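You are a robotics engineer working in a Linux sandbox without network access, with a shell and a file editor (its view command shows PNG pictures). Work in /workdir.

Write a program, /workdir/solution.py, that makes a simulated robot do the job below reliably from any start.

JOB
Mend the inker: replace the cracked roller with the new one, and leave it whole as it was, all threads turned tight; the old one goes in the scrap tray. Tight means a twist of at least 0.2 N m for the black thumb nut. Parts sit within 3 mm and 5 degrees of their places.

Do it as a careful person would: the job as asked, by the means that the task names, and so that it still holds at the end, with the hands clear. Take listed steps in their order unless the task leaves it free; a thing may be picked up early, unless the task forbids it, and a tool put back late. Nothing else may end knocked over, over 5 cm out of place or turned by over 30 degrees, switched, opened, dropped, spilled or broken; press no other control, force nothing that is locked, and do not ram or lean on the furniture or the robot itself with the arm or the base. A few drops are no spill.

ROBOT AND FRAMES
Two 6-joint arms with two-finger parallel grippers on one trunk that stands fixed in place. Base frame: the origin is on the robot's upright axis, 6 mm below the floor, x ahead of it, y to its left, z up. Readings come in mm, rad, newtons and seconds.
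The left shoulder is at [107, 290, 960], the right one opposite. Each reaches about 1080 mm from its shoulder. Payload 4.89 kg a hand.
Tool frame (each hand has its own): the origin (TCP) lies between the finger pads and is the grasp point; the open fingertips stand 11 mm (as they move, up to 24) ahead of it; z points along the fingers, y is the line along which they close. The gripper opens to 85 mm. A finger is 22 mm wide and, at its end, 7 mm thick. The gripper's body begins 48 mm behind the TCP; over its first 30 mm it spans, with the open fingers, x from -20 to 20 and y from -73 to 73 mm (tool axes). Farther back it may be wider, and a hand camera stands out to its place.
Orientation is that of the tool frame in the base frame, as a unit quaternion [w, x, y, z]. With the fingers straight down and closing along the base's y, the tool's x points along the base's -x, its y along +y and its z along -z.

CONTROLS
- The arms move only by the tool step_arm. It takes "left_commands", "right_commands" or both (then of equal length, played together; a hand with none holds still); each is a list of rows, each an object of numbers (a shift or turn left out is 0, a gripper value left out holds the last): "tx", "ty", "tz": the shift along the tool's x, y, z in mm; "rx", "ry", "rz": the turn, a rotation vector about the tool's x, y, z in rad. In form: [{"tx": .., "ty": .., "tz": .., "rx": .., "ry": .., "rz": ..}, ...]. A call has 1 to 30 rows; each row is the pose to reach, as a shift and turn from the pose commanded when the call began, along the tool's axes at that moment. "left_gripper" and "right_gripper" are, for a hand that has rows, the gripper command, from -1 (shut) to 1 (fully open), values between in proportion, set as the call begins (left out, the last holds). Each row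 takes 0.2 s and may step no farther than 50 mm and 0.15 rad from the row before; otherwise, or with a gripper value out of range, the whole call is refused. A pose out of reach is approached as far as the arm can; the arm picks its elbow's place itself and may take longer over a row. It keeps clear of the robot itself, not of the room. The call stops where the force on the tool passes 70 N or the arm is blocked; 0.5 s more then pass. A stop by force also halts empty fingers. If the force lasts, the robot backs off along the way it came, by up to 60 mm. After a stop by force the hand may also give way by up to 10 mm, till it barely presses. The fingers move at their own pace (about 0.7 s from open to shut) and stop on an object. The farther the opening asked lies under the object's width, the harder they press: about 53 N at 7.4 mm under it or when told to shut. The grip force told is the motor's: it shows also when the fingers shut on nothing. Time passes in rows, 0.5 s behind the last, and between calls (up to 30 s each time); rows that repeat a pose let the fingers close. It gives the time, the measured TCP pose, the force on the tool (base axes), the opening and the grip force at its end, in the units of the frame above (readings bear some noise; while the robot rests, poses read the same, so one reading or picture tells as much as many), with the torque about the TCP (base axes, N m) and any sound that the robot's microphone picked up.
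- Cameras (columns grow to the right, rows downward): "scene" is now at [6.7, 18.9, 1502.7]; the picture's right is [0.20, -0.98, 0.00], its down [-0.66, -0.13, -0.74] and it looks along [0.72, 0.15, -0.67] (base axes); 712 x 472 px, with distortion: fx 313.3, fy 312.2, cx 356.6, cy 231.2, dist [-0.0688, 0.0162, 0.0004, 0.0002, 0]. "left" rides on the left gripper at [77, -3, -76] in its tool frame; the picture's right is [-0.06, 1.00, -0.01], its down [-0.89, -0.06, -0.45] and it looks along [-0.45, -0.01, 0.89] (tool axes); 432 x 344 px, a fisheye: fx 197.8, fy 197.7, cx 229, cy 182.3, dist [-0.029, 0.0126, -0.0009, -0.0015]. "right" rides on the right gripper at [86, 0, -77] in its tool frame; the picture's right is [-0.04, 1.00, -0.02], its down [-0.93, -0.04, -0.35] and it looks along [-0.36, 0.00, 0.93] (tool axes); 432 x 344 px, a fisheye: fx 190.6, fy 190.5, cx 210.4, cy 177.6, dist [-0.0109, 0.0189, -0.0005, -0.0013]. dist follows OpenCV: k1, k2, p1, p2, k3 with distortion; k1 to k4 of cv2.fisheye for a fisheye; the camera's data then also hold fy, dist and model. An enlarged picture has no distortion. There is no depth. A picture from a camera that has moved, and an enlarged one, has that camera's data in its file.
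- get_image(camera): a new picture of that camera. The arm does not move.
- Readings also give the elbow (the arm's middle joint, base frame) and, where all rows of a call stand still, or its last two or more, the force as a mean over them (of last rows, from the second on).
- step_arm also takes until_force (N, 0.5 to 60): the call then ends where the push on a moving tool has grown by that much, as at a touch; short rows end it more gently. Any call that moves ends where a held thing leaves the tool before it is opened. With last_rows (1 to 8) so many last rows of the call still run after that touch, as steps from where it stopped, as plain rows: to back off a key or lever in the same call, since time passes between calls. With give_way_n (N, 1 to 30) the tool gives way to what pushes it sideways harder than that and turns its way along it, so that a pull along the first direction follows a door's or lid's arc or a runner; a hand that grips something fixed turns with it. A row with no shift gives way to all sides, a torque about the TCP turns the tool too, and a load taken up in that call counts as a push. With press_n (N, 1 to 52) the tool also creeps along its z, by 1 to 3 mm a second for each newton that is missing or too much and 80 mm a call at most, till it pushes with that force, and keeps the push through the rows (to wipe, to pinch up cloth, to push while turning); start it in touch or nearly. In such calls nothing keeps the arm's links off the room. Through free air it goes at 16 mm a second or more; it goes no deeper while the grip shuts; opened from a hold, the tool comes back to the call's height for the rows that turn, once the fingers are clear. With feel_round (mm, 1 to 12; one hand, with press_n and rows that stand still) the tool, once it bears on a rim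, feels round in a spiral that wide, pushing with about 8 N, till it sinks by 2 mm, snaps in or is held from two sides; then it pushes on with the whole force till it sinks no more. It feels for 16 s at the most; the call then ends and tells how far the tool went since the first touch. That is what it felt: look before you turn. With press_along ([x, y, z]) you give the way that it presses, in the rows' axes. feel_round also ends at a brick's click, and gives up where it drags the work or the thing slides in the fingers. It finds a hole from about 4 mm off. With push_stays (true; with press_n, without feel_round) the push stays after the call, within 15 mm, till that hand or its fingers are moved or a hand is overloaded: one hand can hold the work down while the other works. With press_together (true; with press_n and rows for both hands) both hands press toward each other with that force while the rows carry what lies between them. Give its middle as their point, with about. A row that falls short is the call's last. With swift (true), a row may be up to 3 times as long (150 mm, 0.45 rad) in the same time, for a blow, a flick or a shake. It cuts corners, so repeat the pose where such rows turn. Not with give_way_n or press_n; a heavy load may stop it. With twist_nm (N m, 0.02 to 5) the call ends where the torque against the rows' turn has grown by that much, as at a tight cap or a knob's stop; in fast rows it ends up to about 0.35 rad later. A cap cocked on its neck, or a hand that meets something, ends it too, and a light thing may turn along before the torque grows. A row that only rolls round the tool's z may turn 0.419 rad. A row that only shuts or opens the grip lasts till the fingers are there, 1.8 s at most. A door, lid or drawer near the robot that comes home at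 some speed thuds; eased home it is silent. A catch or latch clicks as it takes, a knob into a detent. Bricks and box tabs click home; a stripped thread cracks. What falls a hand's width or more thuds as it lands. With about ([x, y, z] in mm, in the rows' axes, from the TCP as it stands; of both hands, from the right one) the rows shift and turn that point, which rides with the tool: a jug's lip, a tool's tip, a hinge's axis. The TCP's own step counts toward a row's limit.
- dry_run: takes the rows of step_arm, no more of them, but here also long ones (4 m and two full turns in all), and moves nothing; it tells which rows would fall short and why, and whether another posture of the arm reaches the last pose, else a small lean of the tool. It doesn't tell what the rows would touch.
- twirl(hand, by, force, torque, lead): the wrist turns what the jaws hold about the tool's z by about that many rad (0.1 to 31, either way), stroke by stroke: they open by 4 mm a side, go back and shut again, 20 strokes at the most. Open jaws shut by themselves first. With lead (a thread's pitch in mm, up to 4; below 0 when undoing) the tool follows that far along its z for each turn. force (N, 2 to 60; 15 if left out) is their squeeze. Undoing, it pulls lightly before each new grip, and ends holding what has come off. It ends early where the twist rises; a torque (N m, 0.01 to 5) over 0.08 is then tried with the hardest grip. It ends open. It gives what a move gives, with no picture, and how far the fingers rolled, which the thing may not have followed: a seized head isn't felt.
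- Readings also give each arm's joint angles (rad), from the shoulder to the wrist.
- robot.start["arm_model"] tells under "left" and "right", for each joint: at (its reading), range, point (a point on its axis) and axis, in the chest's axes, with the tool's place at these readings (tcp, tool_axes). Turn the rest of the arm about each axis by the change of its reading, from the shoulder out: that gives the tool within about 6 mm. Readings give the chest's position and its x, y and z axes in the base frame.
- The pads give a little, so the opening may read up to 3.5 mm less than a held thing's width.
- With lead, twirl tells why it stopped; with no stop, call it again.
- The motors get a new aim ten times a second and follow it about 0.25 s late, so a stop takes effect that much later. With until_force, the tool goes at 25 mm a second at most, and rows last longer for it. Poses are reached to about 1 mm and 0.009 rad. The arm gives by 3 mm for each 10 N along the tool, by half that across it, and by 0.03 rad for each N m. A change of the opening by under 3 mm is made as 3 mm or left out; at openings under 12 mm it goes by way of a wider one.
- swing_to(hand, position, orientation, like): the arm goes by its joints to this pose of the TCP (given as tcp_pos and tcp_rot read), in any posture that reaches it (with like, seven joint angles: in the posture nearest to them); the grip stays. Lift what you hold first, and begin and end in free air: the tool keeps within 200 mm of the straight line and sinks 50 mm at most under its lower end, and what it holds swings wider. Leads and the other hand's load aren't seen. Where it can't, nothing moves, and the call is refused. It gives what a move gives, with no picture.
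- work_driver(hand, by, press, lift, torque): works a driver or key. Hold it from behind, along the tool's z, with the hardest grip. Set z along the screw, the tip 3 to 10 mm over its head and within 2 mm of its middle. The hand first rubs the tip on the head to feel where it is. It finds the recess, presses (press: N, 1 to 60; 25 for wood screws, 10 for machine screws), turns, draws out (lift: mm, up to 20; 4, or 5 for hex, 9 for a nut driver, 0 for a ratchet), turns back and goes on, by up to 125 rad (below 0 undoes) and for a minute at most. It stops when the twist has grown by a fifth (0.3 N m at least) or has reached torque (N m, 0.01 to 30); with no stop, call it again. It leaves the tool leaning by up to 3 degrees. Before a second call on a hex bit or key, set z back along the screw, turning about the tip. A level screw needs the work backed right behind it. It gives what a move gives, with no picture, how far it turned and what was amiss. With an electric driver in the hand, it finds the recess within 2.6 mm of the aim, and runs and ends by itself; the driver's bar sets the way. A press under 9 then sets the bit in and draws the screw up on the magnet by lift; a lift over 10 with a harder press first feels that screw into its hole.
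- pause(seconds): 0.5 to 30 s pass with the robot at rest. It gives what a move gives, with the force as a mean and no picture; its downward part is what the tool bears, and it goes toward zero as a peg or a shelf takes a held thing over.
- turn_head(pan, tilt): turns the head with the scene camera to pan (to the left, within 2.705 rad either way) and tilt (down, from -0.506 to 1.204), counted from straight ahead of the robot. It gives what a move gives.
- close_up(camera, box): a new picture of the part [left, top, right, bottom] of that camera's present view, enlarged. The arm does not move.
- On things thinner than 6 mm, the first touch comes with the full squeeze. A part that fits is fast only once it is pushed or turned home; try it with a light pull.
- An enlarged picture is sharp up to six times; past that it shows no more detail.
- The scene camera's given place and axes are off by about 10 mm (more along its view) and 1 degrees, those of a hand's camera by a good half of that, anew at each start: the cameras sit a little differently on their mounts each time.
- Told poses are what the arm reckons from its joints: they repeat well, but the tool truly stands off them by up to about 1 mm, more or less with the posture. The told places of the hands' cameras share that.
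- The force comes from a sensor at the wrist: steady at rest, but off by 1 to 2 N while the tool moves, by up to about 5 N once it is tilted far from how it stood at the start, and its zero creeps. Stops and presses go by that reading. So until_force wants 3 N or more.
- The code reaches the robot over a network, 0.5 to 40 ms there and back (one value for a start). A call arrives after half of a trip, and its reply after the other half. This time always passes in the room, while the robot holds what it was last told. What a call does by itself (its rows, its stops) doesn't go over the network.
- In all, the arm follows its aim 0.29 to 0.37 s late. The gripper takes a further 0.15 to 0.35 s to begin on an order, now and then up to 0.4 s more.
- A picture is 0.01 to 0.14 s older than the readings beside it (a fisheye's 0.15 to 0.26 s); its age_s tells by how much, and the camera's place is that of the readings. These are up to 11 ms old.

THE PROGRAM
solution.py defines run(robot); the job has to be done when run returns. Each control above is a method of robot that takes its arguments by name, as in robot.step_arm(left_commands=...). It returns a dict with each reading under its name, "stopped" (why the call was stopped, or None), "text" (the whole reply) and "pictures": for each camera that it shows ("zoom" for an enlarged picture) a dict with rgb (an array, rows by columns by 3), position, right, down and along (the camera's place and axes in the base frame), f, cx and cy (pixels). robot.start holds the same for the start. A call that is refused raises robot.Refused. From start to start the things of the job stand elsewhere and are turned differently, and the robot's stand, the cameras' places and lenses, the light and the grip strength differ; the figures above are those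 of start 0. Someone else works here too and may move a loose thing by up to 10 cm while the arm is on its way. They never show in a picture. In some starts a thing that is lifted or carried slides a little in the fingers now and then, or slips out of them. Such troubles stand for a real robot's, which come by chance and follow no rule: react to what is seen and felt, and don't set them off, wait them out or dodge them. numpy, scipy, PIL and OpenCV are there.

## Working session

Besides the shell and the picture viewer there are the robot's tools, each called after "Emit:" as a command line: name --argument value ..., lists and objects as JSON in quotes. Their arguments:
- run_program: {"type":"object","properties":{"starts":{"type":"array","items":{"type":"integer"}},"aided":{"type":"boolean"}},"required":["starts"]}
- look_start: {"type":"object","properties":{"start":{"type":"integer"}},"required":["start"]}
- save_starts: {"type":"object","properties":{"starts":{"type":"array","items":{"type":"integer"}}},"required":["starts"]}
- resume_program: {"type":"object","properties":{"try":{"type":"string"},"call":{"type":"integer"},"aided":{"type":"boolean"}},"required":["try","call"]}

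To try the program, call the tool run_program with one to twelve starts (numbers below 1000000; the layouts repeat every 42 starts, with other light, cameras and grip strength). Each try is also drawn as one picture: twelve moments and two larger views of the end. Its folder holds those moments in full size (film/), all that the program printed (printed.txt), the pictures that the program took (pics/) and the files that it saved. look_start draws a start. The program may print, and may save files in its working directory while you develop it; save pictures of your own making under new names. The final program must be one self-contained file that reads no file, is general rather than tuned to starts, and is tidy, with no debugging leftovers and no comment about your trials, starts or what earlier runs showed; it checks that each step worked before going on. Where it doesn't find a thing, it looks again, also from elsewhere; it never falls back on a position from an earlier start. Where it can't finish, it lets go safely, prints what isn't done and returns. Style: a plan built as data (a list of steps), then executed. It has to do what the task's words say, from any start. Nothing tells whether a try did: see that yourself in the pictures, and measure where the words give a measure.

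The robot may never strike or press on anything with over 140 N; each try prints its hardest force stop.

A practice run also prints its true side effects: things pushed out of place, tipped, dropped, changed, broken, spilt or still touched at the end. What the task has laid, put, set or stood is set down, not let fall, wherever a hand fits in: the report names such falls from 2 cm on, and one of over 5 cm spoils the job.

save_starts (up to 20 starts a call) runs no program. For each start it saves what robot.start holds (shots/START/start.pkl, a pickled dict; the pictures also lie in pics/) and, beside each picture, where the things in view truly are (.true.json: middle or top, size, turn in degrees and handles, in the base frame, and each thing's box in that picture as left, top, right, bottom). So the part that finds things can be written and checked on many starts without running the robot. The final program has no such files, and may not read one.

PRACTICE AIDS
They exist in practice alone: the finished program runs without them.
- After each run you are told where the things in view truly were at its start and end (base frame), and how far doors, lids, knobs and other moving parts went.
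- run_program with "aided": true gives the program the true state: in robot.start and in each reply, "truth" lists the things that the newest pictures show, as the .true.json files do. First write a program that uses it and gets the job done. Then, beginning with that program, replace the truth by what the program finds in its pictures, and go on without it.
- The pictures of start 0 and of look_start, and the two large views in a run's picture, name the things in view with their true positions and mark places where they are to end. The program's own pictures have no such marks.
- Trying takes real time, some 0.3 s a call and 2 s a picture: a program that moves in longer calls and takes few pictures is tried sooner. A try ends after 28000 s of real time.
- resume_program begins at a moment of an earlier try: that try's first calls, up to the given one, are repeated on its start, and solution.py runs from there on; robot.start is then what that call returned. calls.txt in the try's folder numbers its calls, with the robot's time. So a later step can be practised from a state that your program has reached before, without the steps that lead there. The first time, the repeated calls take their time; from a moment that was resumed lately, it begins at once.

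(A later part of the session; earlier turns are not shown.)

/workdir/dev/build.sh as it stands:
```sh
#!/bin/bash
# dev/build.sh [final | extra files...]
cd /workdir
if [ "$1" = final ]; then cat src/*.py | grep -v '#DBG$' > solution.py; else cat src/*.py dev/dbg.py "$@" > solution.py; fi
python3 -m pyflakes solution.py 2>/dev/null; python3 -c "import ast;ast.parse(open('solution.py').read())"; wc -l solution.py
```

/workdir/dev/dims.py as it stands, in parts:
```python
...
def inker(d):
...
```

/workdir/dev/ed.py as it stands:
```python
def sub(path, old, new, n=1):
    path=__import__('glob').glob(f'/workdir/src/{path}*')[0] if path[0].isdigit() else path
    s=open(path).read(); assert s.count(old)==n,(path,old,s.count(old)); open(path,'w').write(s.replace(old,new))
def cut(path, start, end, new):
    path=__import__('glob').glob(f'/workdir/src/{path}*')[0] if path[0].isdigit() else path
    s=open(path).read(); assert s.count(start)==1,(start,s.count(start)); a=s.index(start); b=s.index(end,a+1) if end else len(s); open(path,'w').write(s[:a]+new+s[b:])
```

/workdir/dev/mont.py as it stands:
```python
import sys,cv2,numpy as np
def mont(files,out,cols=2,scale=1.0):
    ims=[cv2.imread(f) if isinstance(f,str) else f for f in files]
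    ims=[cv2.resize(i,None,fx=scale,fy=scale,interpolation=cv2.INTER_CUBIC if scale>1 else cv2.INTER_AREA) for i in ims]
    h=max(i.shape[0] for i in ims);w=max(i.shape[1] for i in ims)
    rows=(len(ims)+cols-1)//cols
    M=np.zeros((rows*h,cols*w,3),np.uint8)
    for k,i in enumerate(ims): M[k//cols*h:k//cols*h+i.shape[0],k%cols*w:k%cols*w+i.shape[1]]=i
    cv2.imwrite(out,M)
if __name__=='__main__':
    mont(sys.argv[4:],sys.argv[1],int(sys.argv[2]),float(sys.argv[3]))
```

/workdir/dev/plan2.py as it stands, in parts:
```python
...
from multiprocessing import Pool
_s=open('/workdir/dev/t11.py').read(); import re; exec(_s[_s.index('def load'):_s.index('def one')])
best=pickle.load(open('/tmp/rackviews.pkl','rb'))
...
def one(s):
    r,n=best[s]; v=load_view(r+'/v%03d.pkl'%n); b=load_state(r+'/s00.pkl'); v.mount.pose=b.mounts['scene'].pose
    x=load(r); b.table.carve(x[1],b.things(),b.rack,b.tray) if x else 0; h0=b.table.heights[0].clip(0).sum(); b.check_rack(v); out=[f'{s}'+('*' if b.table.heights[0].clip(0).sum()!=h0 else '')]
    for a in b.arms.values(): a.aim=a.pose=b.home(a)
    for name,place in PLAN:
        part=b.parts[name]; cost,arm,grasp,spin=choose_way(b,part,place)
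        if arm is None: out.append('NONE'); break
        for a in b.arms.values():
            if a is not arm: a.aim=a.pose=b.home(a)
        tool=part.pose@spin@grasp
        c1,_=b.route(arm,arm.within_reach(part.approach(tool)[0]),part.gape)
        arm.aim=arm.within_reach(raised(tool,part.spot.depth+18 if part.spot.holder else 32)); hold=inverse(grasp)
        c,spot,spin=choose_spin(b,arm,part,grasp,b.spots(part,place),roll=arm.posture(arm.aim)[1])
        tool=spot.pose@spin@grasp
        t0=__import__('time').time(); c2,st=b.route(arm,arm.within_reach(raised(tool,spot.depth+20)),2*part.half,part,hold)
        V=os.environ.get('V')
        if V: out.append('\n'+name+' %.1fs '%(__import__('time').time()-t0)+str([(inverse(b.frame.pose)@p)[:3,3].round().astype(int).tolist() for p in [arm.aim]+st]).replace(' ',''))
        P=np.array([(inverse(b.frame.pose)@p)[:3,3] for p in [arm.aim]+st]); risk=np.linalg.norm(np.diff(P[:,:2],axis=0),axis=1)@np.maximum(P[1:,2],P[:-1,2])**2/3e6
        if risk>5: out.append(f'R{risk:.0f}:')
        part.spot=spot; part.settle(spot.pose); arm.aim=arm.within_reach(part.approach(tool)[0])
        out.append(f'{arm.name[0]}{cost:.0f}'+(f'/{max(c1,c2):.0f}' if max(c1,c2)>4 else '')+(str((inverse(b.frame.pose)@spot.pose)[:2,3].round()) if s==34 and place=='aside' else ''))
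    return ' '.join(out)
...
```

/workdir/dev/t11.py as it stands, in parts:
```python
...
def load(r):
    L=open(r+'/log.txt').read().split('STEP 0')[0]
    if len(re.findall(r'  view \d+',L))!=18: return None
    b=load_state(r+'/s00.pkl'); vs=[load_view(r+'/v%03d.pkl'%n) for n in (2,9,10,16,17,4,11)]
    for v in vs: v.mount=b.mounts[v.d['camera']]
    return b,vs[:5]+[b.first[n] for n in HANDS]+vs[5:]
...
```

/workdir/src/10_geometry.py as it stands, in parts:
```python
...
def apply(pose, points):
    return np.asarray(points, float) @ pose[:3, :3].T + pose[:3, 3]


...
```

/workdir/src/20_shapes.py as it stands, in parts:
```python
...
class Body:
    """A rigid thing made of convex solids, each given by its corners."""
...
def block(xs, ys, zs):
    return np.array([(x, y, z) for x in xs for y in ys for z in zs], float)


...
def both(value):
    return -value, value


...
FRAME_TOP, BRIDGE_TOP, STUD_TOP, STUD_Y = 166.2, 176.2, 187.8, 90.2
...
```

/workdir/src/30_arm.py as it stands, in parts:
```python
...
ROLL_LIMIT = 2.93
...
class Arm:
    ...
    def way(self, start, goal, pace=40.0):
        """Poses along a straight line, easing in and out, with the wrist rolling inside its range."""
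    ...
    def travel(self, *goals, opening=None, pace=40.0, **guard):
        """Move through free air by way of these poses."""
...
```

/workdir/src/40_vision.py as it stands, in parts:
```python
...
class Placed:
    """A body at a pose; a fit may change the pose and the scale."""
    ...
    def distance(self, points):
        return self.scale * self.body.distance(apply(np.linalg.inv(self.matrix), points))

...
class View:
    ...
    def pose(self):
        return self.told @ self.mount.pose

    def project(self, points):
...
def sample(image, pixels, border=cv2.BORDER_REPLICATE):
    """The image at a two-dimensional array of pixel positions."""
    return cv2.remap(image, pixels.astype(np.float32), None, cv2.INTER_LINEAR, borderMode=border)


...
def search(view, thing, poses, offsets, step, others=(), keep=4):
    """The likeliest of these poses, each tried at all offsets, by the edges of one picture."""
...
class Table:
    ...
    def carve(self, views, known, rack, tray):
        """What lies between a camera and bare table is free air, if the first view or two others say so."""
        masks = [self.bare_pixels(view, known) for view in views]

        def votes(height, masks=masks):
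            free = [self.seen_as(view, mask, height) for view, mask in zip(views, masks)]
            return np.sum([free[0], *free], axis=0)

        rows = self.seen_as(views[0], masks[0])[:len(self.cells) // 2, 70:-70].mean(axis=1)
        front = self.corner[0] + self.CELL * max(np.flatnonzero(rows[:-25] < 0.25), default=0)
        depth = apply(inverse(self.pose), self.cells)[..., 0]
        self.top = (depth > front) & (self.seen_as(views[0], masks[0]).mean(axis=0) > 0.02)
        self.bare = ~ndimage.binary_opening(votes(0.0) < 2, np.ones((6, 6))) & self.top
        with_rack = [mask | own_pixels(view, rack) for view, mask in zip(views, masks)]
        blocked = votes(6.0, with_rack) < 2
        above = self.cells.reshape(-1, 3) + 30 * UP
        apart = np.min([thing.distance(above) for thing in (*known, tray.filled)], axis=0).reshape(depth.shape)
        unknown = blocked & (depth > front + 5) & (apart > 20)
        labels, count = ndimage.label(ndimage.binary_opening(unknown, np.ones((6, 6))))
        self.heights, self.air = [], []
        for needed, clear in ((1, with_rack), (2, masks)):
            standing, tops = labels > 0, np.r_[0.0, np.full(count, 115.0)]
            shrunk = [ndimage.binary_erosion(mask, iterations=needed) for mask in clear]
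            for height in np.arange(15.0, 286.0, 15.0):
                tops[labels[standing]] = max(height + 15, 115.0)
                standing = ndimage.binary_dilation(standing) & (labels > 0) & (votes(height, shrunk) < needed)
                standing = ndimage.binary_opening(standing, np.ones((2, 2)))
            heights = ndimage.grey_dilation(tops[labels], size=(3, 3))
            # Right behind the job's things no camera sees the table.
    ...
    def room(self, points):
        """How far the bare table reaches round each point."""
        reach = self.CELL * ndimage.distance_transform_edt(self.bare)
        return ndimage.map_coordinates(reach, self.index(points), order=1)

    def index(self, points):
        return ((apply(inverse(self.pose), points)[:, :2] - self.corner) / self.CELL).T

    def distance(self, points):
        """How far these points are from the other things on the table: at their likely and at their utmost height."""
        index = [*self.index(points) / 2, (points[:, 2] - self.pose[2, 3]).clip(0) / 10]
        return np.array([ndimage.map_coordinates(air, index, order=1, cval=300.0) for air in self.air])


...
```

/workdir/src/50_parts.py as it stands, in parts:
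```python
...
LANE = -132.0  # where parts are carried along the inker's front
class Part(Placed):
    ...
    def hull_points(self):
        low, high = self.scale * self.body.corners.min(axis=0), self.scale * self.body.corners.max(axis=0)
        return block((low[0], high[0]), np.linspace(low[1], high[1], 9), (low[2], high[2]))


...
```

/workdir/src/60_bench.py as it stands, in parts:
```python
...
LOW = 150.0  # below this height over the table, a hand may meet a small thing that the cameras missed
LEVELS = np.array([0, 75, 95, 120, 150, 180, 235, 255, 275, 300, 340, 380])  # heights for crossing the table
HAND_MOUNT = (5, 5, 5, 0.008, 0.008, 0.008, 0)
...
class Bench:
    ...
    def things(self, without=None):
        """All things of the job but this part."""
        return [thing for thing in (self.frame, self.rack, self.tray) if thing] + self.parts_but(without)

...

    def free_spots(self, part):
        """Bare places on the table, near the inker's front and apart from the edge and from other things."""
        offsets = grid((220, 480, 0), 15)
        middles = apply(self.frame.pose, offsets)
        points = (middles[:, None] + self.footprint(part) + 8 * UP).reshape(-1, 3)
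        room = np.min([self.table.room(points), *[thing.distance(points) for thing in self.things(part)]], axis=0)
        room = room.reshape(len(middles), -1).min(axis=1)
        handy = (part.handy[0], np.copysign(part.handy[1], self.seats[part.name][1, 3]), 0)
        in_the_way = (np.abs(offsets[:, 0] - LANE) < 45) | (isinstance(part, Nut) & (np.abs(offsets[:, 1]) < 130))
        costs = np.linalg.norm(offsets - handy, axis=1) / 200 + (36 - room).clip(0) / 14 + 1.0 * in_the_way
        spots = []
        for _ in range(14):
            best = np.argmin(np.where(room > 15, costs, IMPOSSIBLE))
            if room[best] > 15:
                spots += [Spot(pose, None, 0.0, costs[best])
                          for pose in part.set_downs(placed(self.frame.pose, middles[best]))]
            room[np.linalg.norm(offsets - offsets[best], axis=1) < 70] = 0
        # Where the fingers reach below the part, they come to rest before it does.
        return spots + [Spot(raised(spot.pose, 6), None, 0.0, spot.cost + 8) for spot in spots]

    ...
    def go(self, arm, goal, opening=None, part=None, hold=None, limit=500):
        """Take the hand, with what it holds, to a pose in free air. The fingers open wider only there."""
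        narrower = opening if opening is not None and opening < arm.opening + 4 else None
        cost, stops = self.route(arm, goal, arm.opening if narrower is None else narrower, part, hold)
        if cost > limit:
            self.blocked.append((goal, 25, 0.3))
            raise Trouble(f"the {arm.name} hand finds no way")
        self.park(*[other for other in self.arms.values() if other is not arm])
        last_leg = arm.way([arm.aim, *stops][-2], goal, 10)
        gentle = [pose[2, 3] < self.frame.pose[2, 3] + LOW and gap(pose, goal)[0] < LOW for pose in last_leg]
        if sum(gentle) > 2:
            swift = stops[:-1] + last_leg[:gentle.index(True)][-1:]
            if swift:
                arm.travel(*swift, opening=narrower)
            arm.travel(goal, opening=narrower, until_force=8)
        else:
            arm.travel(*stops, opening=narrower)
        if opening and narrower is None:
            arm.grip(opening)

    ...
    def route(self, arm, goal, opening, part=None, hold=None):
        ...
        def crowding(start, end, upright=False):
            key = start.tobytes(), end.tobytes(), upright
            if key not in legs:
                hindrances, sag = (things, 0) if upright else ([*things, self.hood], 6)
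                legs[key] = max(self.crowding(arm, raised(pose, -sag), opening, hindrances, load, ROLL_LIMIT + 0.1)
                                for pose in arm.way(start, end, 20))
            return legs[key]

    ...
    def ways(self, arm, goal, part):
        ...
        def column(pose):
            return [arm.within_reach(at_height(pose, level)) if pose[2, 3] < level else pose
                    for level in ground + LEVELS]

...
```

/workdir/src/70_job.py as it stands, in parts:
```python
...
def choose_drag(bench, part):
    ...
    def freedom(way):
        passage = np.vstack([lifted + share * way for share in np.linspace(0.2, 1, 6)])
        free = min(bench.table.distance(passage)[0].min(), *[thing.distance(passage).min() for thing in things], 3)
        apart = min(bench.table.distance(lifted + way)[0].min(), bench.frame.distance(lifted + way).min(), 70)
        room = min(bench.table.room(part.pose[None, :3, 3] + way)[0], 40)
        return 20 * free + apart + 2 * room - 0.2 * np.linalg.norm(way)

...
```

```bash
cd /workdir && cat src/20_shapes.py | cut -c1-140; sed -n 350,385p src/40_vision.py; grep -E "^STEP|route" runs/029_start137/log.txt | cut -c1-200
```

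```text
# ---------------------------------------------------------------- shapes

class Body:
    """A rigid thing made of convex solids, each given by its corners."""

    def __init__(self, *solids):
        self.solids, self.corners = solids, np.vstack(solids)
        self.planes, ends, normals, first = [], [], [], 0
        for corners in solids:
            hull = ConvexHull(corners)
            self.planes.append(np.unique(hull.equations.round(6), axis=0))
            for face, neighbours in enumerate(hull.neighbors):
                for i, other in enumerate(neighbours):
                    pair = hull.equations[[face, other], :3]
                    if other > face and pair[0] @ pair[1] < 0.99999:
                        ends.append(first + np.delete(hull.simplices[face], i))
                        normals.append(pair)
            first += len(corners)
        self.ends, self.normals = np.array(ends), np.array(normals)
        self.faces, self.starts = np.vstack(self.planes), np.cumsum([0] + [len(planes) for planes in self.planes[:-1]])
        self.sharp = np.sum(self.normals[:, 0] * self.normals[:, 1], axis=1) < 0.9

    def edges_from(self, eye):
        """Corner pairs of the creases and silhouettes that face the eye."""
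        facing = np.einsum("efi,ei->ef", self.normals, eye - self.corners[self.ends[:, 0]]) > 0
        return self.ends[np.where(self.sharp, facing.any(axis=1), facing[:, 0] != facing[:, 1])]

    def hides(self, points, eye):
        hidden = np.zeros(len(points), bool)
        for planes in self.planes:
            start = points @ planes[:, :3].T + planes[:, 3] + 0.05
            rise = planes[:, :3] @ eye + planes[:, 3] + 0.05 - start
            cut = -start / np.where(np.abs(rise) < 1e-9, 1e-9, rise)
            hidden |= np.where(rise < 0, cut, 0).max(axis=1).clip(0) < np.where(rise >= 0, cut, 1).min(axis=1)
        return hidden

    def distance(self, points):
        """A lower bound of each point's distance; below zero inside."""
        return np.maximum.reduceat(points @ self.faces[:, :3].T + self.faces[:, 3], self.starts, axis=1).min(axis=1)


def block(xs, ys, zs):
    return np.array([(x, y, z) for x in xs for y in ys for z in zs], float)


def prism(profile, ys):
    """An (x, z) profile drawn out along y."""
    return np.array([(x, y, z) for x, z in profile for y in ys], float)


def circle(radius, sides=40):
    angles = (np.arange(sides) + 0.5) * 2 * np.pi / sides
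    return radius * np.c_[np.cos(angles), np.sin(angles)]


def post(radius, zs, sides=40):
    return prism(circle(radius, sides), zs)[:, [0, 2, 1]]


def both(value):
    return -value, value


# The inker's parts at their nominal size; one scale for all of them is measured at each start.
# Their x points away from the robot, their y along the rollers and their z up.
FRAME_TOP, BRIDGE_TOP, STUD_TOP, STUD_Y = 166.2, 176.2, 187.8, 90.2
STACK_FOOT, BEARING = 53.3, 8.0
BRIDGE_WIDTH, BRIDGE_HALF, BRIDGE_FOOT, NUT_HALF = 23.8, 5.0, 15.2, 7.9
RACK_SEATS, RACK_SEAT_Z, RACK_TOP = (-114.2, -38.1, 38.1, 114.2), 35.7, 38.0
TRAY_RIM, TRAY_FLOOR = 41.0, 4.0
PITCH = 1.0


def frame_body():
    solids = [block(both(55), both(125.2), (0, 12)), prism(circle(18), both(63.5)) + [0, 0, 35]]
    for end in (1, -1):
        solids.append(prism([(-44.7, 12), (44.7, 12), (-22.1, FRAME_TOP), (22.1, FRAME_TOP)], (end * 79.9, end * 100)))
        cheek = np.array([(44.7, 12), (8.55, 12), (8.55, FRAME_TOP - 5), (11.6, FRAME_TOP), (22.1, FRAME_TOP)])
        solids += [prism(cheek * [face, 1], (end * 68.2, end * 79.9)) for face in (1, -1)]
        stud = np.vstack([post(3, (FRAME_TOP, STUD_TOP - 3), 20), post(2, (STUD_TOP,), 20)])
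        solids.append(stud + [0, end * STUD_Y, 0])
    return Body(*solids)


def roller_body(radius):
    bearing = np.vstack([prism(circle(BEARING, 24), (68.5, 76)), prism(circle(BEARING - 2, 24), (77.8,))])
    return Body(prism(circle(radius), both(63.5)), prism(circle(4, 16), both(69)), bearing, bearing * [1, -1, 1])


def bridge_body():
    solids = [block(both(BRIDGE_WIDTH / 2), both(100), both(BRIDGE_HALF))]
    for end in (1, -1):
        solids.append(block(both(7), (end * 70, end * 78), (-BRIDGE_FOOT, -BRIDGE_HALF)))
        solids.append(post(4, (BRIDGE_HALF - 1, BRIDGE_HALF + 0.01), 20) + [0, end * STUD_Y, 0])
    return Body(*solids)


def nut_body():
    return Body(post(13.3, (-3.1, NUT_HALF)), post(7.6, (-NUT_HALF, -3.1), 24), post(3.3, both(NUT_HALF + 0.01), 20))


def rack_body():
    solids = [block(both(155), both(81), (0, 8))]
    stops = [-152] + [seat + side for seat in RACK_SEATS for side in both(13)] + [152]
    for end in (1, -1):
        rail, ledge = (end * 68.2, end * 81), RACK_SEAT_Z - BEARING
        solids += [block(both(155), (end * 81, end * 85), (0, RACK_TOP)), block(both(152), rail, (8, ledge))]
        solids += [block(stops[i:i + 2], rail, (ledge, RACK_TOP)) for i in range(0, 10, 2)]
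    return Body(*solids)


def tray_body(width, length, padding=0.0):
    x, y = width / 2 + padding, length / 2 + padding
    walls = [block((s * x, s * (width / 2 - 3)), both(y), (0, TRAY_RIM)) for s in (1, -1)]
    walls += [block(both(x), (s * y, s * (length / 2 - 3)), (0, TRAY_RIM)) for s in (1, -1)]
    return Body(block(both(x), both(y), (0, TRAY_FLOOR)), *walls)


def fingertip(opening):
    """How far the fingertips stand ahead of the TCP."""
    return np.sqrt(57.15 ** 2 - (opening / 2 - 5.8) ** 2) - 32.85


def pads_body(opening):
    """The finger pads as the hand's camera sees them."""
    half, tip = opening / 2, fingertip(opening) - 3.2
    return Body(*[block(both(10.9), (s * (half + a), s * (half + b)), (tip - 34.1, tip))
                  for s in (1, -1) for a, b in ((0, 1.53), (1.53, 6.6))])


def knuckles_body(opening):
    """The rest of the gripper, as far as it can hide things from the hand's camera."""
    half, tip = opening / 2, fingertip(opening)
    solids = [block(both(20), both(40), (-72, -48))]
    for s in (1, -1):
        solids.append(block(both(8), (s * (half + 6.6), s * (half + 15)), (tip - 45, tip - 10)))
        solids.append(np.vstack([block(both(16), (s * (half + 4), s * (half + 34)), (tip - 39,)),
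                                 block(both(20), (s * 5, s * 68), (-70,))]))
    return Body(*solids)


@lru_cache
def hand_points(opening):
    """Points on the fingertips, and points on the rest of the hand with its camera."""
    half, tip = opening / 2, fingertip(opening)
    tips = block((-11, 0, 11), (*both(half), *both(half + 7)), (tip, tip - 8, tip - 16))
    rest = [block(both(8), both(half + 14), (tip - 15, tip - 28)), block(both(18), both(half + 30), (tip - 42,)),
            block(both(20), (0, *both(35), *both(62 + half / 4)), (-48, -70)), post(38, (-90, -115), 12),
            block((-56,), (-18, 0, 18), (-78, -98, -118)), block((63, 84, 101), (-18, 0, 18), (-80, -104)),
            block((75, 90), (-18, 0, 18), (-69,)), block((48,), both(8), (-98,))]
    return tips, np.vstack(rest)
        solid = heights[::2, ::2, None] > np.arange(0.0, 460.0, 10.0)
        if not solid.any():
            return np.full(solid.shape, 300.0)
        return 10.0 * np.where(solid, 0.5 - ndimage.distance_transform_edt(solid),
                               ndimage.distance_transform_edt(~solid) - 0.5)

    def changes(self, before, view, excused):
        """Middles and areas of the patches that differ between two pictures taken from one place."""
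        pixels = [v.project(self.cells + 12 * UP) for v in (before, view)]
        old, new = sample(before.tone, pixels[0]), sample(view.tone, pixels[1])
        hidden = self.seen_as(view, covered(view, excused, 4), 12)
        shown = self.top & before.inside(pixels[0]) & view.inside(pixels[1]) & ~hidden
        new -= np.median((new - old)[shown], axis=0)
        change = np.maximum(new - cv2.dilate(old, None), cv2.erode(old, None) - new).max(axis=2)
        changed = ndimage.binary_opening(shown & (change > 0.12), np.ones((2, 2)))
        labels, count = ndimage.label(ndimage.binary_dilation(changed, iterations=2))
        patches = [self.cells[changed & (labels == label + 1)] for label in range(count)]
        debug_mask(view, change * shown, changed)  #DBG
        return [((patch.min(axis=0) + patch.max(axis=0)) / 2, len(patch) * self.CELL ** 2) for patch in patches]

    def room(self, points):
        """How far the bare table reaches round each point."""
        reach = self.CELL * ndimage.distance_transform_edt(self.bare)
        return ndimage.map_coordinates(reach, self.index(points), order=1)

    def index(self, points):
        return ((apply(inverse(self.pose), points)[:, :2] - self.corner) / self.CELL).T

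    def distance(self, points):
        """How far these points are from the other things on the table: at their likely and at their utmost height."""
        index = [*self.index(points) / 2, (points[:, 2] - self.pose[2, 3]).clip(0) / 10]
        return np.array([ndimage.map_coordinates(air, index, order=1, cval=300.0) for air in self.air])


def own_pixels(view, thing):
    """The pixels in which a thing shows its own main colour."""
STEP 0 left nut aside calls 54 wall 59 cpu 10
  route 2.6 0.0 [[-189, -482, 490], [-189, -482, 490], [0, 90, 254], [0, 90, 254]]
  route 4.8 0.6 [[1, 90, 232], [1, 90, 255], [-36, 177, 255], [-7, 204, 95], [-180, 165, 95], [-180, 165, 46]]
STEP 1 right nut aside calls 102 wall 142 cpu 13
  route 2.5 0.0 [[-179, 166, 79], [-179, 166, 235], [0, -90, 254], [0, -90, 254]]
  route 4.8 0.0 [[1, -90, 232], [1, -90, 255], [1, -185, 255], [1, -185, 180], [-180, -135, 180], [-180, -135, 46]]
STEP 2 bridge aside calls 151 wall 246 cpu 16
  route 2.5 0.0 [[-179, -135, 78], [-179, -135, 255], [0, 0, 255], [0, 0, 235]]
  route 3.2 0.1 [[0, 0, 225], [0, 0, 255], [-110, 0, 255], [-110, 0, 70], [-180, 15, 49], [-180, 15, 49]]
STEP 3 cream roller aside calls 167 wall 267 cpu 18
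  route 2.6 0.0 [[-179, 15, 81], [-179, 15, 255], [0, 0, 255], [0, 0, 208]]
  route 4.1 0.5 [[0, -1, 202], [0, -1, 235], [-110, -1, 235], [-110, -1, 75], [-164, -300, 75], [-164, -300, 75]]
STEP 4 copper roller aside calls 183 wall 287 cpu 19
  route 2.6 0.0 [[-165, -300, 98], [-165, -300, 255], [-2, 1, 255], [-2, 1, 180]]
  route 4.6 0.0 [[-2, 1, 202], [-2, 1, 255], [-134, 1, 255], [-134, 1, 95], [-88, -299, 95], [-88, -299, 75]]
STEP 5 cracked roller tray calls 200 wall 311 cpu 22
  route 2.9 0.0 [[-439, 692, 490], [-439, 692, 490], [-18, 0, 300], [-18, 0, 140]]
  route 3.0 0.0 [[-91, -299, 102], [-91, -299, 380], [-189, -482, 490], [-189, -482, 490]]
  route 7.9 0.1 [[-7, 0, 200], [-7, 0, 255], [-139, 0, 255], [-139, 0, 95], [-139, 220, 95], [18, 305, 95], [18, 305, 94]]
STEP 6 new roller inker calls 219 wall 342 cpu 26
  route 3.0 0.0 [[-189, -482, 490], [-189, -482, 490], [-13, -300, 380], [-13, -300, 107]]
  route 3.0 0.0 [[17, 304, 98], [17, 304, 98], [-439, 692, 490], [-439, 692, 490]]
  route 5.8 0.5 [[-14, -301, 76], [-14, -301, 120], [-126, -70, 120], [-126, -70, 255], [-6, 0, 255], [-6, 0, 203]]
STEP 7 copper roller inker calls 238 wall 373 cpu 29
  route 2.7 0.0 [[-16, 0, 138], [-16, 0, 255], [-88, -299, 255], [-88, -299, 102]]
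  route 4.6 0.1 [[-88, -299, 74], [-88, -299, 95], [-132, 1, 95], [-132, 1, 255], [0, 1, 255], [0, 1, 203]]
STEP 8 cream roller inker calls 257 wall 400 cpu 31
  route 2.6 0.0 [[0, 1, 184], [0, 1, 255], [-166, -299, 255], [-166, -299, 98]]
  route 4.1 0.5 [[-165, -299, 74], [-165, -299, 75], [-110, 0, 75], [-110, 0, 235], [0, 0, 235], [0, 0, 203]]
STEP 9 bridge inker calls 274 wall 422 cpu 33
  route 2.6 0.0 [[0, 0, 207], [0, 0, 255], [-179, 16, 255], [-179, 16, 80]]
  route 3.1 0.1 [[-178, 16, 62], [-178, 16, 62], [-110, 0, 70], [-110, 0, 255], [0, 0, 255], [0, 0, 227]]
STEP 10 left nut inker calls 293 wall 443 cpu 34
  route 2.5 0.0 [[0, 0, 235], [0, 0, 255], [-180, 164, 255], [-180, 164, 78]]
  route 4.4 0.7 [[-178, 165, 59], [-178, 165, 95], [-7, 203, 95], [-30, 183, 235], [0, 90, 242], [0, 90, 242]]
STEP 11 right nut inker calls 381 wall 566 cpu 36
  route 2.5 0.0 [[1, 90, 256], [1, 90, 256], [-180, -134, 235], [-180, -134, 78]]
  route 3.8 0.2 [[-179, -134, 58], [-179, -134, 95], [0, -210, 95], [0, -210, 235], [0, -90, 242], [0, -90, 242]]
  route 2.6 0.0 [[0, -90, 256], [0, -90, 380], [-189, -482, 490], [-189, -482, 490]]
```

```bash
cd /workdir && cat > dev/slides.py <<'EOF'
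import glob,re,os,numpy as np
rows=[];n=0
for r in sorted(glob.glob('runs/0*_start*')):
    if not os.path.exists(r+'/log.txt') or int(r[5:8]) not in (19,23,24,29) and int(r[5:8])<31: continue
    step=''
    for l in open(r+'/log.txt'):
        if l.startswith('STEP'): step=' '.join(l.split()[1:l.split().index('calls')])
        if l.startswith('  in hand'):
            n+=1; m=np.array(re.search(r'\[(.*?)\]',l).group(1).split(),float)
            if np.abs(m[:3]).max()>3 or np.abs(m[3:]).max()>2.5: rows.append((r[5:],step,m.round(1)))
print(n,len(rows))
for x in rows: print(*x)
EOF
python3 dev/slides.py | cut -c1-110 | head -60
```

```text
429 17
019_start13 4 copper roller aside [ 0.4  1.  -3.9  1.5  0.  -0. ]
019_start13 5 cracked roller tray [-0.1  1.  -3.9 -0.5  0.   0. ]
019_start15 8 cream roller inker [-0.   1.6  3.4  0.2 -0.  -0. ]
019_start17 1 right nut aside [ 3.1 -0.1 -0.2 -0.1  0.2  0. ]
019_start17 9 bridge inker [-0.2 -0.3 -3.2  0.1 -0.  -0.1]
019_start4 5 cracked roller tray [-0.3  0.4  3.4 -0.9 -0.  -0. ]
019_start4 6 new roller inker [ 0.1  3.6  0.2  1.2  0.  -0. ]
019_start6 5 cracked roller tray [-0.1  1.2 -4.6 -0.6  0.   0. ]
019_start8 0 left nut aside [0.9 0.2 4.5 0.  0.4 0. ]
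023_start75 5 cracked roller tray [-0.4  2.8 -9.8 -3.2  0.   0.1]
023_start83 7 copper roller inker [-0.1  0.2  5.3 -0.2 -0.   0. ]
024_start101 4 copper roller aside [-0.1 -0.3 -5.7 -0.4 -0.  -0.1]
024_start101 7 copper roller inker [-0.   0.2 -3.8 -0.2 -0.  -0. ]
024_start102 2 bridge aside [-0.1 -0.5  0.8  3.2 -0.  -0. ]
024_start36 0 left nut aside [-2.5 -0.3  3.1 -0.   0.7 -0. ]
024_start76 7 copper roller inker [ 0.2 -0.2  3.7 -0.3 -0.  -0.1]
029_start137 6 new roller inker [-0.2  0.1  4.3  0.4 -0.   0. ]
```

```bash
cd /workdir && grep -n "hull_points\|hood" src/*.py | cut -c1-170; grep -n "class Placed" -A32 src/*.py | cut -c1-150; grep -n "class Tray" -A28 src/*.py | cut -c1-150; cat dev/t11.py | head -30; cat dev/x_drop.py
```

```text
src/50_parts.py:88:    def hull_points(self):
src/60_bench.py:22:        self.frame = self.hood = self.rack = self.tray = self.table = None
src/60_bench.py:190:        """Take note of the inker's frame and parts, and of a hood round them that passing hands keep out of."""
src/60_bench.py:192:        self.hood = Placed(Body(block(both(35), both(112), (0, 200))), inker.pose, inker.scale)
src/60_bench.py:350:        size = 2 * np.prod(np.ptp(part.hull_points(), axis=0)[:2])
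src/60_bench.py:366:        options, things = [], self.things(part) + [Placed(self.hood.body, self.hood.pose, 1.08 * self.hood.scale)]
src/60_bench.py:385:        options, span = self.viewpoints(part, middles.mean(axis=0)), 45 + 0.8 * part.hull_points().max()
src/60_bench.py:482:        return part.hull_points()[::2] * [1, 1, 0] @ self.frame.pose[:3, :3].T
src/60_bench.py:551:        elif self.table and self.hood.distance(point[None])[0] > 60:
src/60_bench.py:563:        load, things, legs = apply(hold, part.hull_points()) if part else np.zeros((0, 3)), self.things(part), {}
src/60_bench.py:568:                hindrances, sag = (things, 0) if upright else ([*things, self.hood], 6)
src/60_bench.py:601:        leaves, enters = self.hood.distance([at_height(pose, ground + 70)[:3, 3] for pose in (arm.aim, goal)]) < 0
src/70_job.py:75:    things, outside = bench.things(part), apply(part.pose, part.hull_points())
src/70_job.py:114:                crowding = bench.crowding(giver, pose @ given, bridge.gape, things, apply(hold, bridge.hull_points()))
src/70_job.py:176:            if not other.spot.holder and other.distance(apply(part.pose, part.hull_points())).min() < 20:
src/70_job.py:321:        arm, ends = self.arm, apply(self.hold, part.hull_points())
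src/40_vision.py:5:class Placed:
src/40_vision.py-6-    """A body at a pose; a fit may change the pose and the scale."""
src/40_vision.py-7-
src/40_vision.py-8-    def __init__(self, body, pose, scale=1.0):
src/40_vision.py-9-        self.body, self.pose, self.scale = body, pose, scale
src/40_vision.py-10-
src/40_vision.py-11-    @property
src/40_vision.py-12-    def matrix(self):
src/40_vision.py-13-        return self.pose @ np.diag([self.scale] * 3 + [1.0])
src/40_vision.py-14-
src/40_vision.py-15-    def at(self, x=0.0, y=0.0, z=0.0):
src/40_vision.py-16-        """The pose at a point of the body."""
src/40_vision.py-17-        return self.pose @ shift(*self.scale * np.array([x, y, z]))
src/40_vision.py-18-
src/40_vision.py-19-    def distance(self, points):
src/40_vision.py-20-        return self.scale * self.body.distance(apply(np.linalg.inv(self.matrix), points))
src/40_vision.py-21-
src/40_vision.py-22-    def adjust(self, change):
src/40_vision.py-23-        self.pose, self.scale = self.pose @ nudge(change), self.scale * (1 + change[6])
src/40_vision.py-24-
src/40_vision.py-25-    def barrier(self, tool):
src/40_vision.py-26-        """What a hand at this pose has to keep out of."""
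src/40_vision.py-27-        return self
src/40_vision.py-28-
src/40_vision.py-29-
src/40_vision.py-30-class Tray(Placed):
src/40_vision.py-31-    """The scrap tray. Its walls are thin, so a hand is kept out of all that lies beyond them."""
src/40_vision.py-32-
src/40_vision.py-33-    def __init__(self, pose, width, length):
src/40_vision.py-34-        super().__init__(tray_body(width, length), pose)
src/40_vision.py-35-        self.size = np.array([width, length])
src/40_vision.py-36-        self.filled, self.padded = Placed(Body(self.body.corners), pose), Placed(tray_body(width, length, 80), pose)
src/40_vision.py-37-
src/40_vision.py:30:class Tray(Placed):
src/40_vision.py-31-    """The scrap tray. Its walls are thin, so a hand is kept out of all that lies beyond them."""
src/40_vision.py-32-
src/40_vision.py-33-    def __init__(self, pose, width, length):
src/40_vision.py-34-        super().__init__(tray_body(width, length), pose)
src/40_vision.py-35-        self.size = np.array([width, length])
src/40_vision.py-36-        self.filled, self.padded = Placed(Body(self.body.corners), pose), Placed(tray_body(width, length, 80), pose)
src/40_vision.py-37-
src/40_vision.py-38-    def is_under(self, pose):
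src/40_vision.py-39-        return bool(np.all(np.abs(inverse(self.pose) @ pose)[:2, 3] < self.size / 2))
src/40_vision.py-40-
src/40_vision.py-41-    def barrier(self, tool):
src/40_vision.py-42-        return self.padded if self.is_under(tool) else self.filled
src/40_vision.py-43-
src/40_vision.py-44-
src/40_vision.py-45-class View:
src/40_vision.py-46-    """A picture with its camera. The mount corrects the place that the camera is said to have."""
src/40_vision.py-47-
src/40_vision.py-48-    def __init__(self, picture, mount):
src/40_vision.py-49-        self.rgb, self.mount = picture["rgb"], mount
src/40_vision.py-50-        axes = np.column_stack([picture[k] for k in ("right", "down", "along")])
src/40_vision.py-51-        self.told = shift(*picture["position"]) @ turn(*Rotation.from_matrix(axes).as_rotvec())
src/40_vision.py-52-        self.focal = np.array([picture["f"], picture.get("fy", picture["f"])])
src/40_vision.py-53-        self.centre = np.array([picture["cx"], picture["cy"]]) - PIXEL_OFFSET
src/40_vision.py-54-        self.model, self.dist = picture.get("model"), picture.get("dist")
src/40_vision.py-55-        self.size = np.array(self.rgb.shape[1::-1])
src/40_vision.py-56-        self.tone = cv2.GaussianBlur(np.log(self.rgb.astype(np.float32) + 25), (0, 0), 0.7)
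src/40_vision.py-57-
src/40_vision.py-58-    @property
exec(open('/workdir/dev/lib.py').read())
import re
from multiprocessing import Pool
def debug(*a): pass
def load(r):
    L=open(r+'/log.txt').read().split('STEP 0')[0]
    if len(re.findall(r'  view \d+',L))!=18: return None
    b=load_state(r+'/s00.pkl'); vs=[load_view(r+'/v%03d.pkl'%n) for n in (2,9,10,16,17,4,11)]
    for v in vs: v.mount=b.mounts[v.d['camera']]
    return b,vs[:5]+[b.first[n] for n in HANDS]+vs[5:]
def one(r):
    x=load(r)
    if not x: return []
    b,views=x; tb=b.table; old=tb.heights
    tb.carve(views,b.things(),b.rack,b.tray)
    lab,n=ndimage.label(tb.heights[0]>0); out=[]
    loc=apply(inverse(tb.pose),tb.cells)
    for k in range(1,n+1):
        m=lab==k; c=loc[m].mean(axis=0)
        if m.sum()>1500 or c[0]>150 or abs(c[1])>600: continue
        hs=[old[0][m].max(),old[1][m].max(),tb.heights[0][m].max(),tb.heights[1][m].max()]
        w=tb.cells[m].mean(axis=0); right=unit(np.cross(w-views[0].pose[:3,3],UP))
        pts=w+np.arange(-90,90,2.)[None,:,None]*right+np.arange(360,-60,-3.)[:,None,None]*UP
        im=np.ascontiguousarray(sample(views[0].rgb,views[0].project(pts))[...,::-1])
        for i,(h,col) in enumerate(zip(hs,[(255,0,0),(0,0,255)]*2)):
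            y=int((360-h)/3); x0=[0,12,66,78][i]; cv2.line(im,(x0,y),(x0+12,y),col,2)
        cv2.putText(im,r.split('start')[1],(2,136),0,0.4,(0,255,255),1); out.append(im)
    return out
if __name__=='__main__':
    R=sorted(glob.glob('runs/019*')+glob.glob('runs/02[02-9]*')+glob.glob('runs/03*'))

import random as _random
SEED, SHARE = 3, 0.2
_RNG = _random.Random(0)
_FIT = [None]
_old_init = Fitter.__init__
def _init(self, bench):
    _old_init(self, bench); _FIT[0] = self
    _RNG.seed(SEED + int(abs(bench.robot.start['left_tcp_pos'][1]) * 10) + int(bench.robot.start['pictures']['scene']['rgb'].sum() % 9973))
Fitter.__init__ = _init
_old_go = Bench.go
_DROPPED = {}
def _go(self, arm, goal, opening=None, part=None, hold=None, limit=500):
    if part is None or _DROPPED.get(_STEP[0]) or _RNG.random() > (SHARE):
        if part is not None: _DROPPED[_STEP[0]] = True
        return _old_go(self, arm, goal, opening, part, hold, limit)
    _DROPPED[_STEP[0]] = True
    self.park(*[o for o in self.arms.values() if o is not arm])
    stops = self.route(arm, goal, arm.opening, part, hold)[1]
    poses = [p for leg in zip((arm.aim, *stops), stops) for p in arm.way(*leg)]
    near = [i for i, p in enumerate(poses) if abs((inverse(self.frame.pose) @ p)[0, 3]) < 70 and abs((inverse(self.frame.pose) @ p)[1, 3]) < 200]
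    k = _RNG.choice(near) if near and _RNG.random() < 0.0 else _RNG.randrange(len(poses))
    poses = poses[:k + 1]
    for first in range(0, len(poses), 30):
        back = inverse(arm.aim); arm.send([motion(back @ p) for p in poses[first:first + 30]])
    debug('DROP', part.name, (inverse(self.frame.pose) @ arm.pose @ hold)[:3, 3])
    arm.grip(arm.opening + 10); arm.grip(0)
    raise Trouble('TEST DROP of ' + part.name)
Bench.go = _go
```

```bash
cd /workdir && cat > /tmp/e.py <<'EOF'
exec(open('/workdir/dev/ed.py').read())
sub('50','''        low, high = self.scale * self.body.corners.min(axis=0), self.scale * self.body.corners.max(axis=0)
        return block((low[0], high[0]), np.linspace(low[1], high[1], 9), (low[2], high[2]))
''','''        """Points along the edges of a box round each of the part's solids."""
        boxes = [self.scale * np.c_[solid.min(axis=0), solid.max(axis=0)] for solid in self.body.solids]
        return np.vstack([block(xs, np.linspace(*ys, 2 + int(np.ptp(ys) / 20)), zs) for xs, ys, zs in boxes])
''')
sub('60','''        self.frame = self.hood = self.rack''','''        self.frame = self.hood = self.stud_caps = self.rack''')
sub('60','''        """Take note of the inker's frame and parts, and of a hood round them that passing hands keep out of."""
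''','''        """Take note of the inker's frame and parts. Empty hands pass outside its hood, parts outside its stud caps."""
''')
sub('60','''(0, 200))), inker.pose, inker.scale)
''','''(0, 200))), inker.pose, inker.scale)
        caps = [block(both(25), (end * (STUD_Y - 3), end * 112), (0, STUD_TOP)) for end in (1, -1)]
        self.stud_caps = Placed(Body(*caps), inker.pose, inker.scale)
''')
sub('60','''                hindrances, sag = (things, 0) if upright else ([*things, self.hood], 6)
''','''                cover, sag = ([], 0) if upright else ([self.stud_caps], 10) if part else ([self.hood], 6)
''')
sub('60','''opening, hindrances, load, ROLL_LIMIT + 0.1)''','''opening, things + cover, load, ROLL_LIMIT + 0.1)''')
sub('60','''                    for level in ground + LEVELS]''','''                    for level in (arm.aim[2, 3], goal[2, 3], *ground + LEVELS)]''')
sub('60','''LEVELS = np.array([0, 75, 95, 120, 150, 180, 235, 255, 275, 300, 340, 380])''','''LEVELS = np.array([0, 75, 95, 120, 150, 180, 215, 235, 255, 275, 300, 340, 380])''')
sub('60','''        last_leg = arm.way([arm.aim, *stops][-2], goal, 10)
''','''        pace = 14 if part else 40  # a part that slips out runs on at the hand's speed
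        last_leg = arm.way([arm.aim, *stops][-2], goal, 10)
''')
sub('60','''arm.travel(*swift, opening=narrower)''','''arm.travel(*swift, opening=narrower, pace=pace)''')
sub('60','''            arm.travel(*stops, opening=narrower)''','''            arm.travel(*stops, opening=narrower, pace=pace)''')
EOF
python3 /tmp/e.py; awk 'length>120 && !/#DBG$/' src/*.py; dev/build.sh; sed -i 's/Pool(6)/Pool(2)/; s#for r in glob.glob(.runs/02\[346-9\]\*.)+glob.glob(.runs/03\*.):#for r in [os.path.dirname(p) for p in sorted(glob.glob("runs/02[346-9]*/s00.pkl")+glob.glob("runs/03*/s00.pkl"))]:#' dev/plan2.py; V=1 OMP_NUM_THREADS=1 python3 dev/plan2.py 137 34 | cut -c1-200
```

```text
2186 solution.py
137 
left nut 1.0s [[0,90,232],[-30,183,232],[-7,203,95],[-180,165,95],[-180,165,46]] r2 
right nut 1.3s [[0,-90,232],[0,-90,235],[0,-210,235],[0,-210,120],[-180,-135,120],[-180,-135,46]] r2 
bridge 0.2s [[0,0,225],[-110,0,225],[-110,0,70],[-180,15,49]] r0 
cream roller 0.6s [[0,0,201],[0,0,215],[-110,0,215],[-110,0,95],[-164,-300,95],[-164,-300,75]] r0 
copper roller 0.6s [[-1,1,201],[-1,1,215],[-111,1,215],[-111,1,95],[-88,-299,95],[-88,-299,75]] r1 
cracked roller 1.3s [[-6,0,201],[-6,0,235],[-126,70,235],[-126,70,120],[18,305,120],[18,305,94]] l2 
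new roller 0.9s [[-13,-300,76],[-13,-300,120],[-126,-70,120],[-126,-70,235],[-6,0,235],[-6,0,203]] r2 
copper roller 0.5s [[-88,-299,73],[-88,-299,95],[-110,1,95],[-110,1,215],[0,1,215],[0,1,203]] r1 
cream roller 0.4s [[-164,-300,73],[-164,-300,95],[-110,0,95],[-110,0,215],[0,0,215],[0,0,203]] r0 
bridge 0.3s [[-180,15,61],[-110,0,70],[-110,0,227],[0,0,227]] r0 
left nut 0.7s [[-180,165,58],[-180,165,95],[-7,203,95],[-30,183,234],[0,90,234]] r2 
right nut 0.7s [[-180,-135,58],[-180,-135,95],[0,-210,95],[0,-210,234],[0,-90,234]] r1
34 
left nut 1.1s [[0,97,246],[0,217,246],[0,217,95],[-180,165,95],[-180,165,46]] l2[-180.  165.] 
right nut 1.5s [[0,-97,246],[0,-217,246],[0,-217,120],[-180,-135,120],[-180,-135,46]] r2[-180. -135.] 
bridge 0.2s [[0,0,239],[-110,0,239],[-110,0,70],[-180,15,50]] r1[-180.   15.] 
cream roller 0.7s [[0,0,214],[0,0,235],[-110,0,235],[-110,0,95],[-173,-301,95],[-173,-301,78]] r0[-173. -301.] 
copper roller 0.7s [[0,1,214],[0,1,215],[-110,1,215],[-110,1,95],[-92,-300,95],[-92,-300,78]] r1[ -91. -301.] 
cracked roller 3.6s [[-7,0,213],[-7,0,215],[-139,0,215],[-139,0,95],[-139,300,95],[54,308,95]] l2 
new roller 2.2s [[-9,-300,78],[-9,-300,180],[-127,-70,180],[-127,-70,255],[-7,0,255],[-7,0,215]] R6: r3 
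copper roller 0.8s [[-92,-300,76],[-92,-300,95],[-110,1,95],[-110,1,216],[0,1,216]] r1 
cream roller 0.6s [[-173,-301,76],[-173,-301,95],[-110,0,95],[-110,0,235],[0,0,235],[0,0,216]] r0 
bridge 0.3s [[-180,15,62],[-110,0,70],[-110,0,241],[0,0,241]] r0 
left nut 0.8s [[-180,165,58],[-180,165,95],[0,217,95],[0,217,248],[0,97,248]] l1 
right nut 0.8s [[-180,-135,58],[-180,-135,95],[0,-217,95],[0,-217,248],[0,-97,248]] r1
```

```bash
cd /workdir && cat > dev/t31.py <<'EOF'
exec(open('/workdir/dev/lib.py').read())
def debug(*a): pass
_s=open('/workdir/dev/t11.py').read(); import re; exec(_s[_s.index('def load'):_s.index('def one')])
ims=[]
for r in sorted(glob.glob('runs/024*'))[:11]+['runs/029_start137']:
    x=load(r)
    if not x: continue
    b,views=x; tb=b.table; tb.carve(views,b.things(),b.rack,b.tray)
    xs,ys=np.arange(150,-280,-2.),np.arange(420,-420,-2.)
    pts=apply(tb.pose,block(xs,ys,(0,)))
    im=sample(views[0].rgb,views[0].project(pts.reshape(len(xs),len(ys),3)))[...,::-1].copy()
    bare=(tb.room(pts)>2.5).reshape(len(xs),len(ys))
    im[bare^ndimage.binary_erosion(bare)]=(0,255,255)
    cv2.putText(im,r[9:],(2,210),0,0.5,(0,255,255),1); ims.append(im)
while len(ims)%3: ims.append(ims[0]*0)
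cv2.imwrite('/tmp/v.png',np.vstack([np.hstack(ims[i:i+3]) for i in range(0,len(ims),3)]))
EOF
OMP_NUM_THREADS=1 python3 dev/t31.py
```

```text
(no output)
```

View /tmp/v.png

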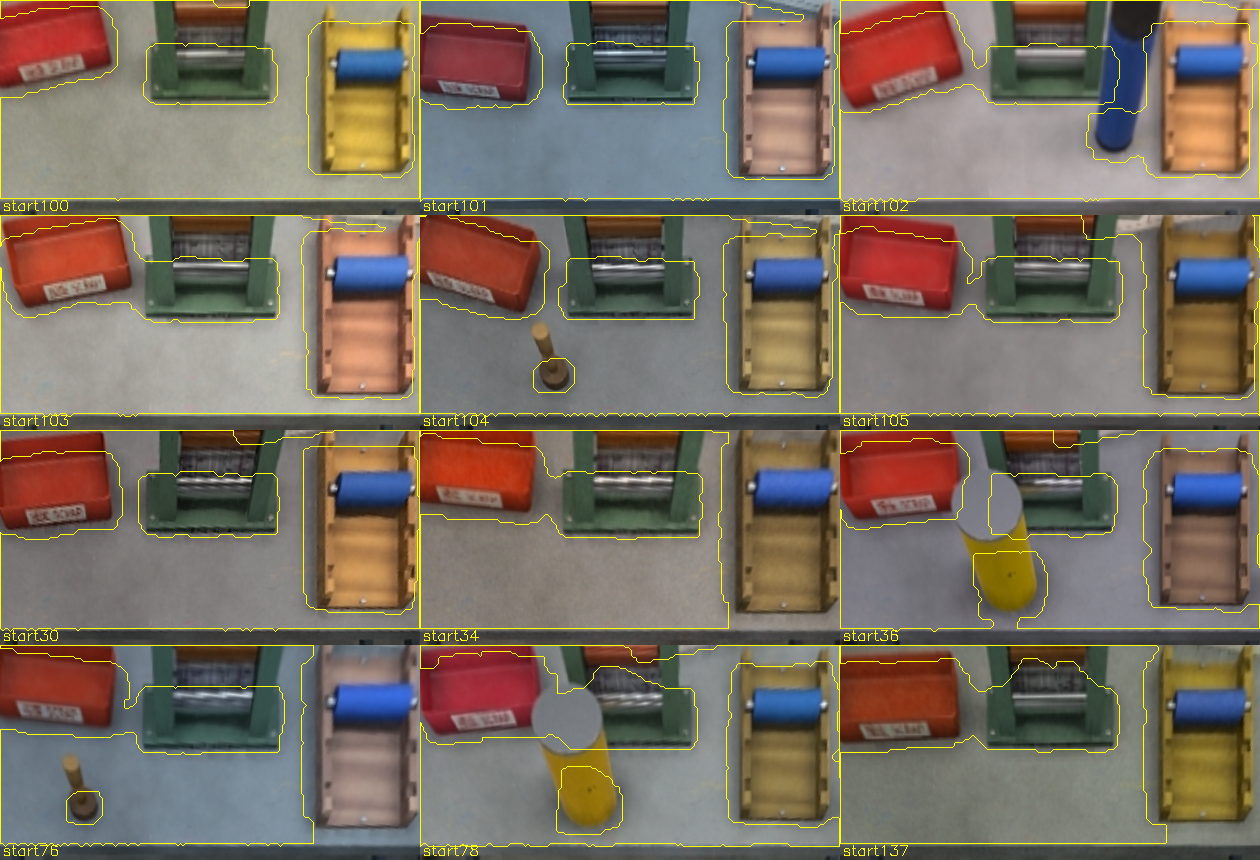

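```bash
cd /workdir && cat > /tmp/e.py <<'EOF'
exec(open('/workdir/dev/ed.py').read())
sub('40','''        front = self.corner[0] + self.CELL * max(np.flatnonzero(rows[:-25] < 0.25), default=0)
''','''        self.front = self.corner[0] + self.CELL * max(np.flatnonzero(rows[:-25] < 0.25), default=0)
''')
sub('40','''self.top = (depth > front) &''','''self.top = (depth > self.front) &''')
sub('40','''        self.bare = ~ndimage.binary_opening(votes(0.0) < 2, np.ones((6, 6))) & self.top
''','')
sub('40','''(depth > front + 5)''','''(depth > self.front + 5)''')
sub('40','''        self.heights, self.air = [], []
''','''        fringe = (apart < 45) & ~ndimage.binary_dilation(labels > 0, iterations=6)
        self.bare = (fringe | ~ndimage.binary_opening(votes(0.0) < 2, np.ones((6, 6)))) & self.top
        self.heights, self.air = [], []
''')
sub('60','''        room = np.min([self.table.room(points), *[thing.distance(points) for thing in self.things(part)]], axis=0)
        room = room.reshape(len(middles), -1).min(axis=1)
''','''        room = self.room(part, points).reshape(len(middles), -1).min(axis=1)
''')
sub('60','''    def free_spots(self, part):
''','''    def room(self, part, points):
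        """How far these points are from the table's edge and from anything but this part."""
        return np.min([self.table.room(points), *[thing.distance(points) for thing in self.things(part)]], axis=0)

    def free_spots(self, part):
''')
sub('60','''        in_the_way = (np.abs(offsets[:, 0] - LANE) < 45) | (isinstance(part, Nut) & (np.abs(offsets[:, 1]) < 130))
        costs = np.linalg.norm(offsets - handy, axis=1) / 200 + (36 - room).clip(0) / 14 + 1.0 * in_the_way
''','''        x, y, _ = offsets.T
        costs = np.linalg.norm(offsets - handy, axis=1) / 200 + (36 - room).clip(0) / 14 + (np.abs(x - LANE) < 45)
        if isinstance(part, Nut):
            costs += (np.abs(y) < 130) + (self.table.front + 120 - x).clip(0) / 60
''')
sub('70','''bench.table.room(part.pose[None, :3, 3] + way)[0]''','''bench.room(part, part.pose[None, :3, 3] + way)[0]''')
EOF
python3 /tmp/e.py; awk 'length>120 && !/#DBG$/' src/*.py; dev/build.sh; sed -i "s/if s==34 and place=='aside'/if place=='aside' and 'roller' not in name/" dev/plan2.py;  time OMP_NUM_THREADS=1 timeout 550 python3 -u dev/plan2.py 100 101 102 103 104 105 30 34 36 76 78 137 | cut -c1-200
```

```text
2192 solution.py
100 l1[-60. 180.] r1[ -60. -165.] l0[-180.    0.] l0 l1 l2 r5 l1 l0 l0 l1 r1
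101 l2[105. 165.] r2[ -60. -165.] r0[-180.    0.] r0 r1 l2 r2 r0 r0 r0 l1 r1
102 l1[-75. 180.] R12: r12[-180. -435.] r2[-180.  195.] R13: r1 R12: r2 l4 R6: r14 R12: r1 R13: r1 r1 l1 R10: r10/6
103 r2[-60. 180.] r2[-180. -150.] r0[-180.   15.] r0 r1 l2 r2 r0 r0 r0 r2 r1
104 l2[-75. 315.] r2[ -60. -165.] l1[-180.  -30.] l0 r1 R6: l2 r2 r0 l0 l0 l1 r1
105 l2[-105.  180.] r2[-180. -150.] l0[-180.    0.] r0 r1 l2 r2 r1 r0 l0 l1 r1
30 l2[-75. 180.] r2[-180. -150.] r0[-180.    0.] r0 r1 l2 r2 r1 r0 r0 l1 r1
34 l1[-75. 195.] r2[-120. -150.] r0[-180.   -0.] r0 r1 l2 r3 r1 r0 r0 l1 r1
36 l17[-75. 285.] r2[ -60. -165.] r3[-180. -105.] r1 R6: r2 R6: l42/12 R6: r12 R6: r2 r1 r1 l16 r2
76 l2[-60. 345.] r2[-120. -150.] r0[-180.    0.] r0 r1 R8: l2 r2 r0 r0 r0 l1 r1
78 l10[-75. 270.] r2[ -60. -165.] r3[-180. -105.] r1 R6: r2 R6: l21 r10 R6: r2 r1 r1 l9 r1
137 r3[-105.  165.] r2[ -60. -165.] r0[-180.   -0.] r0 r1 l2 r2 r1 r0 r0 r2 r1
real	3m7.469s
user	5m52.420s
sys	0m8.644s
```

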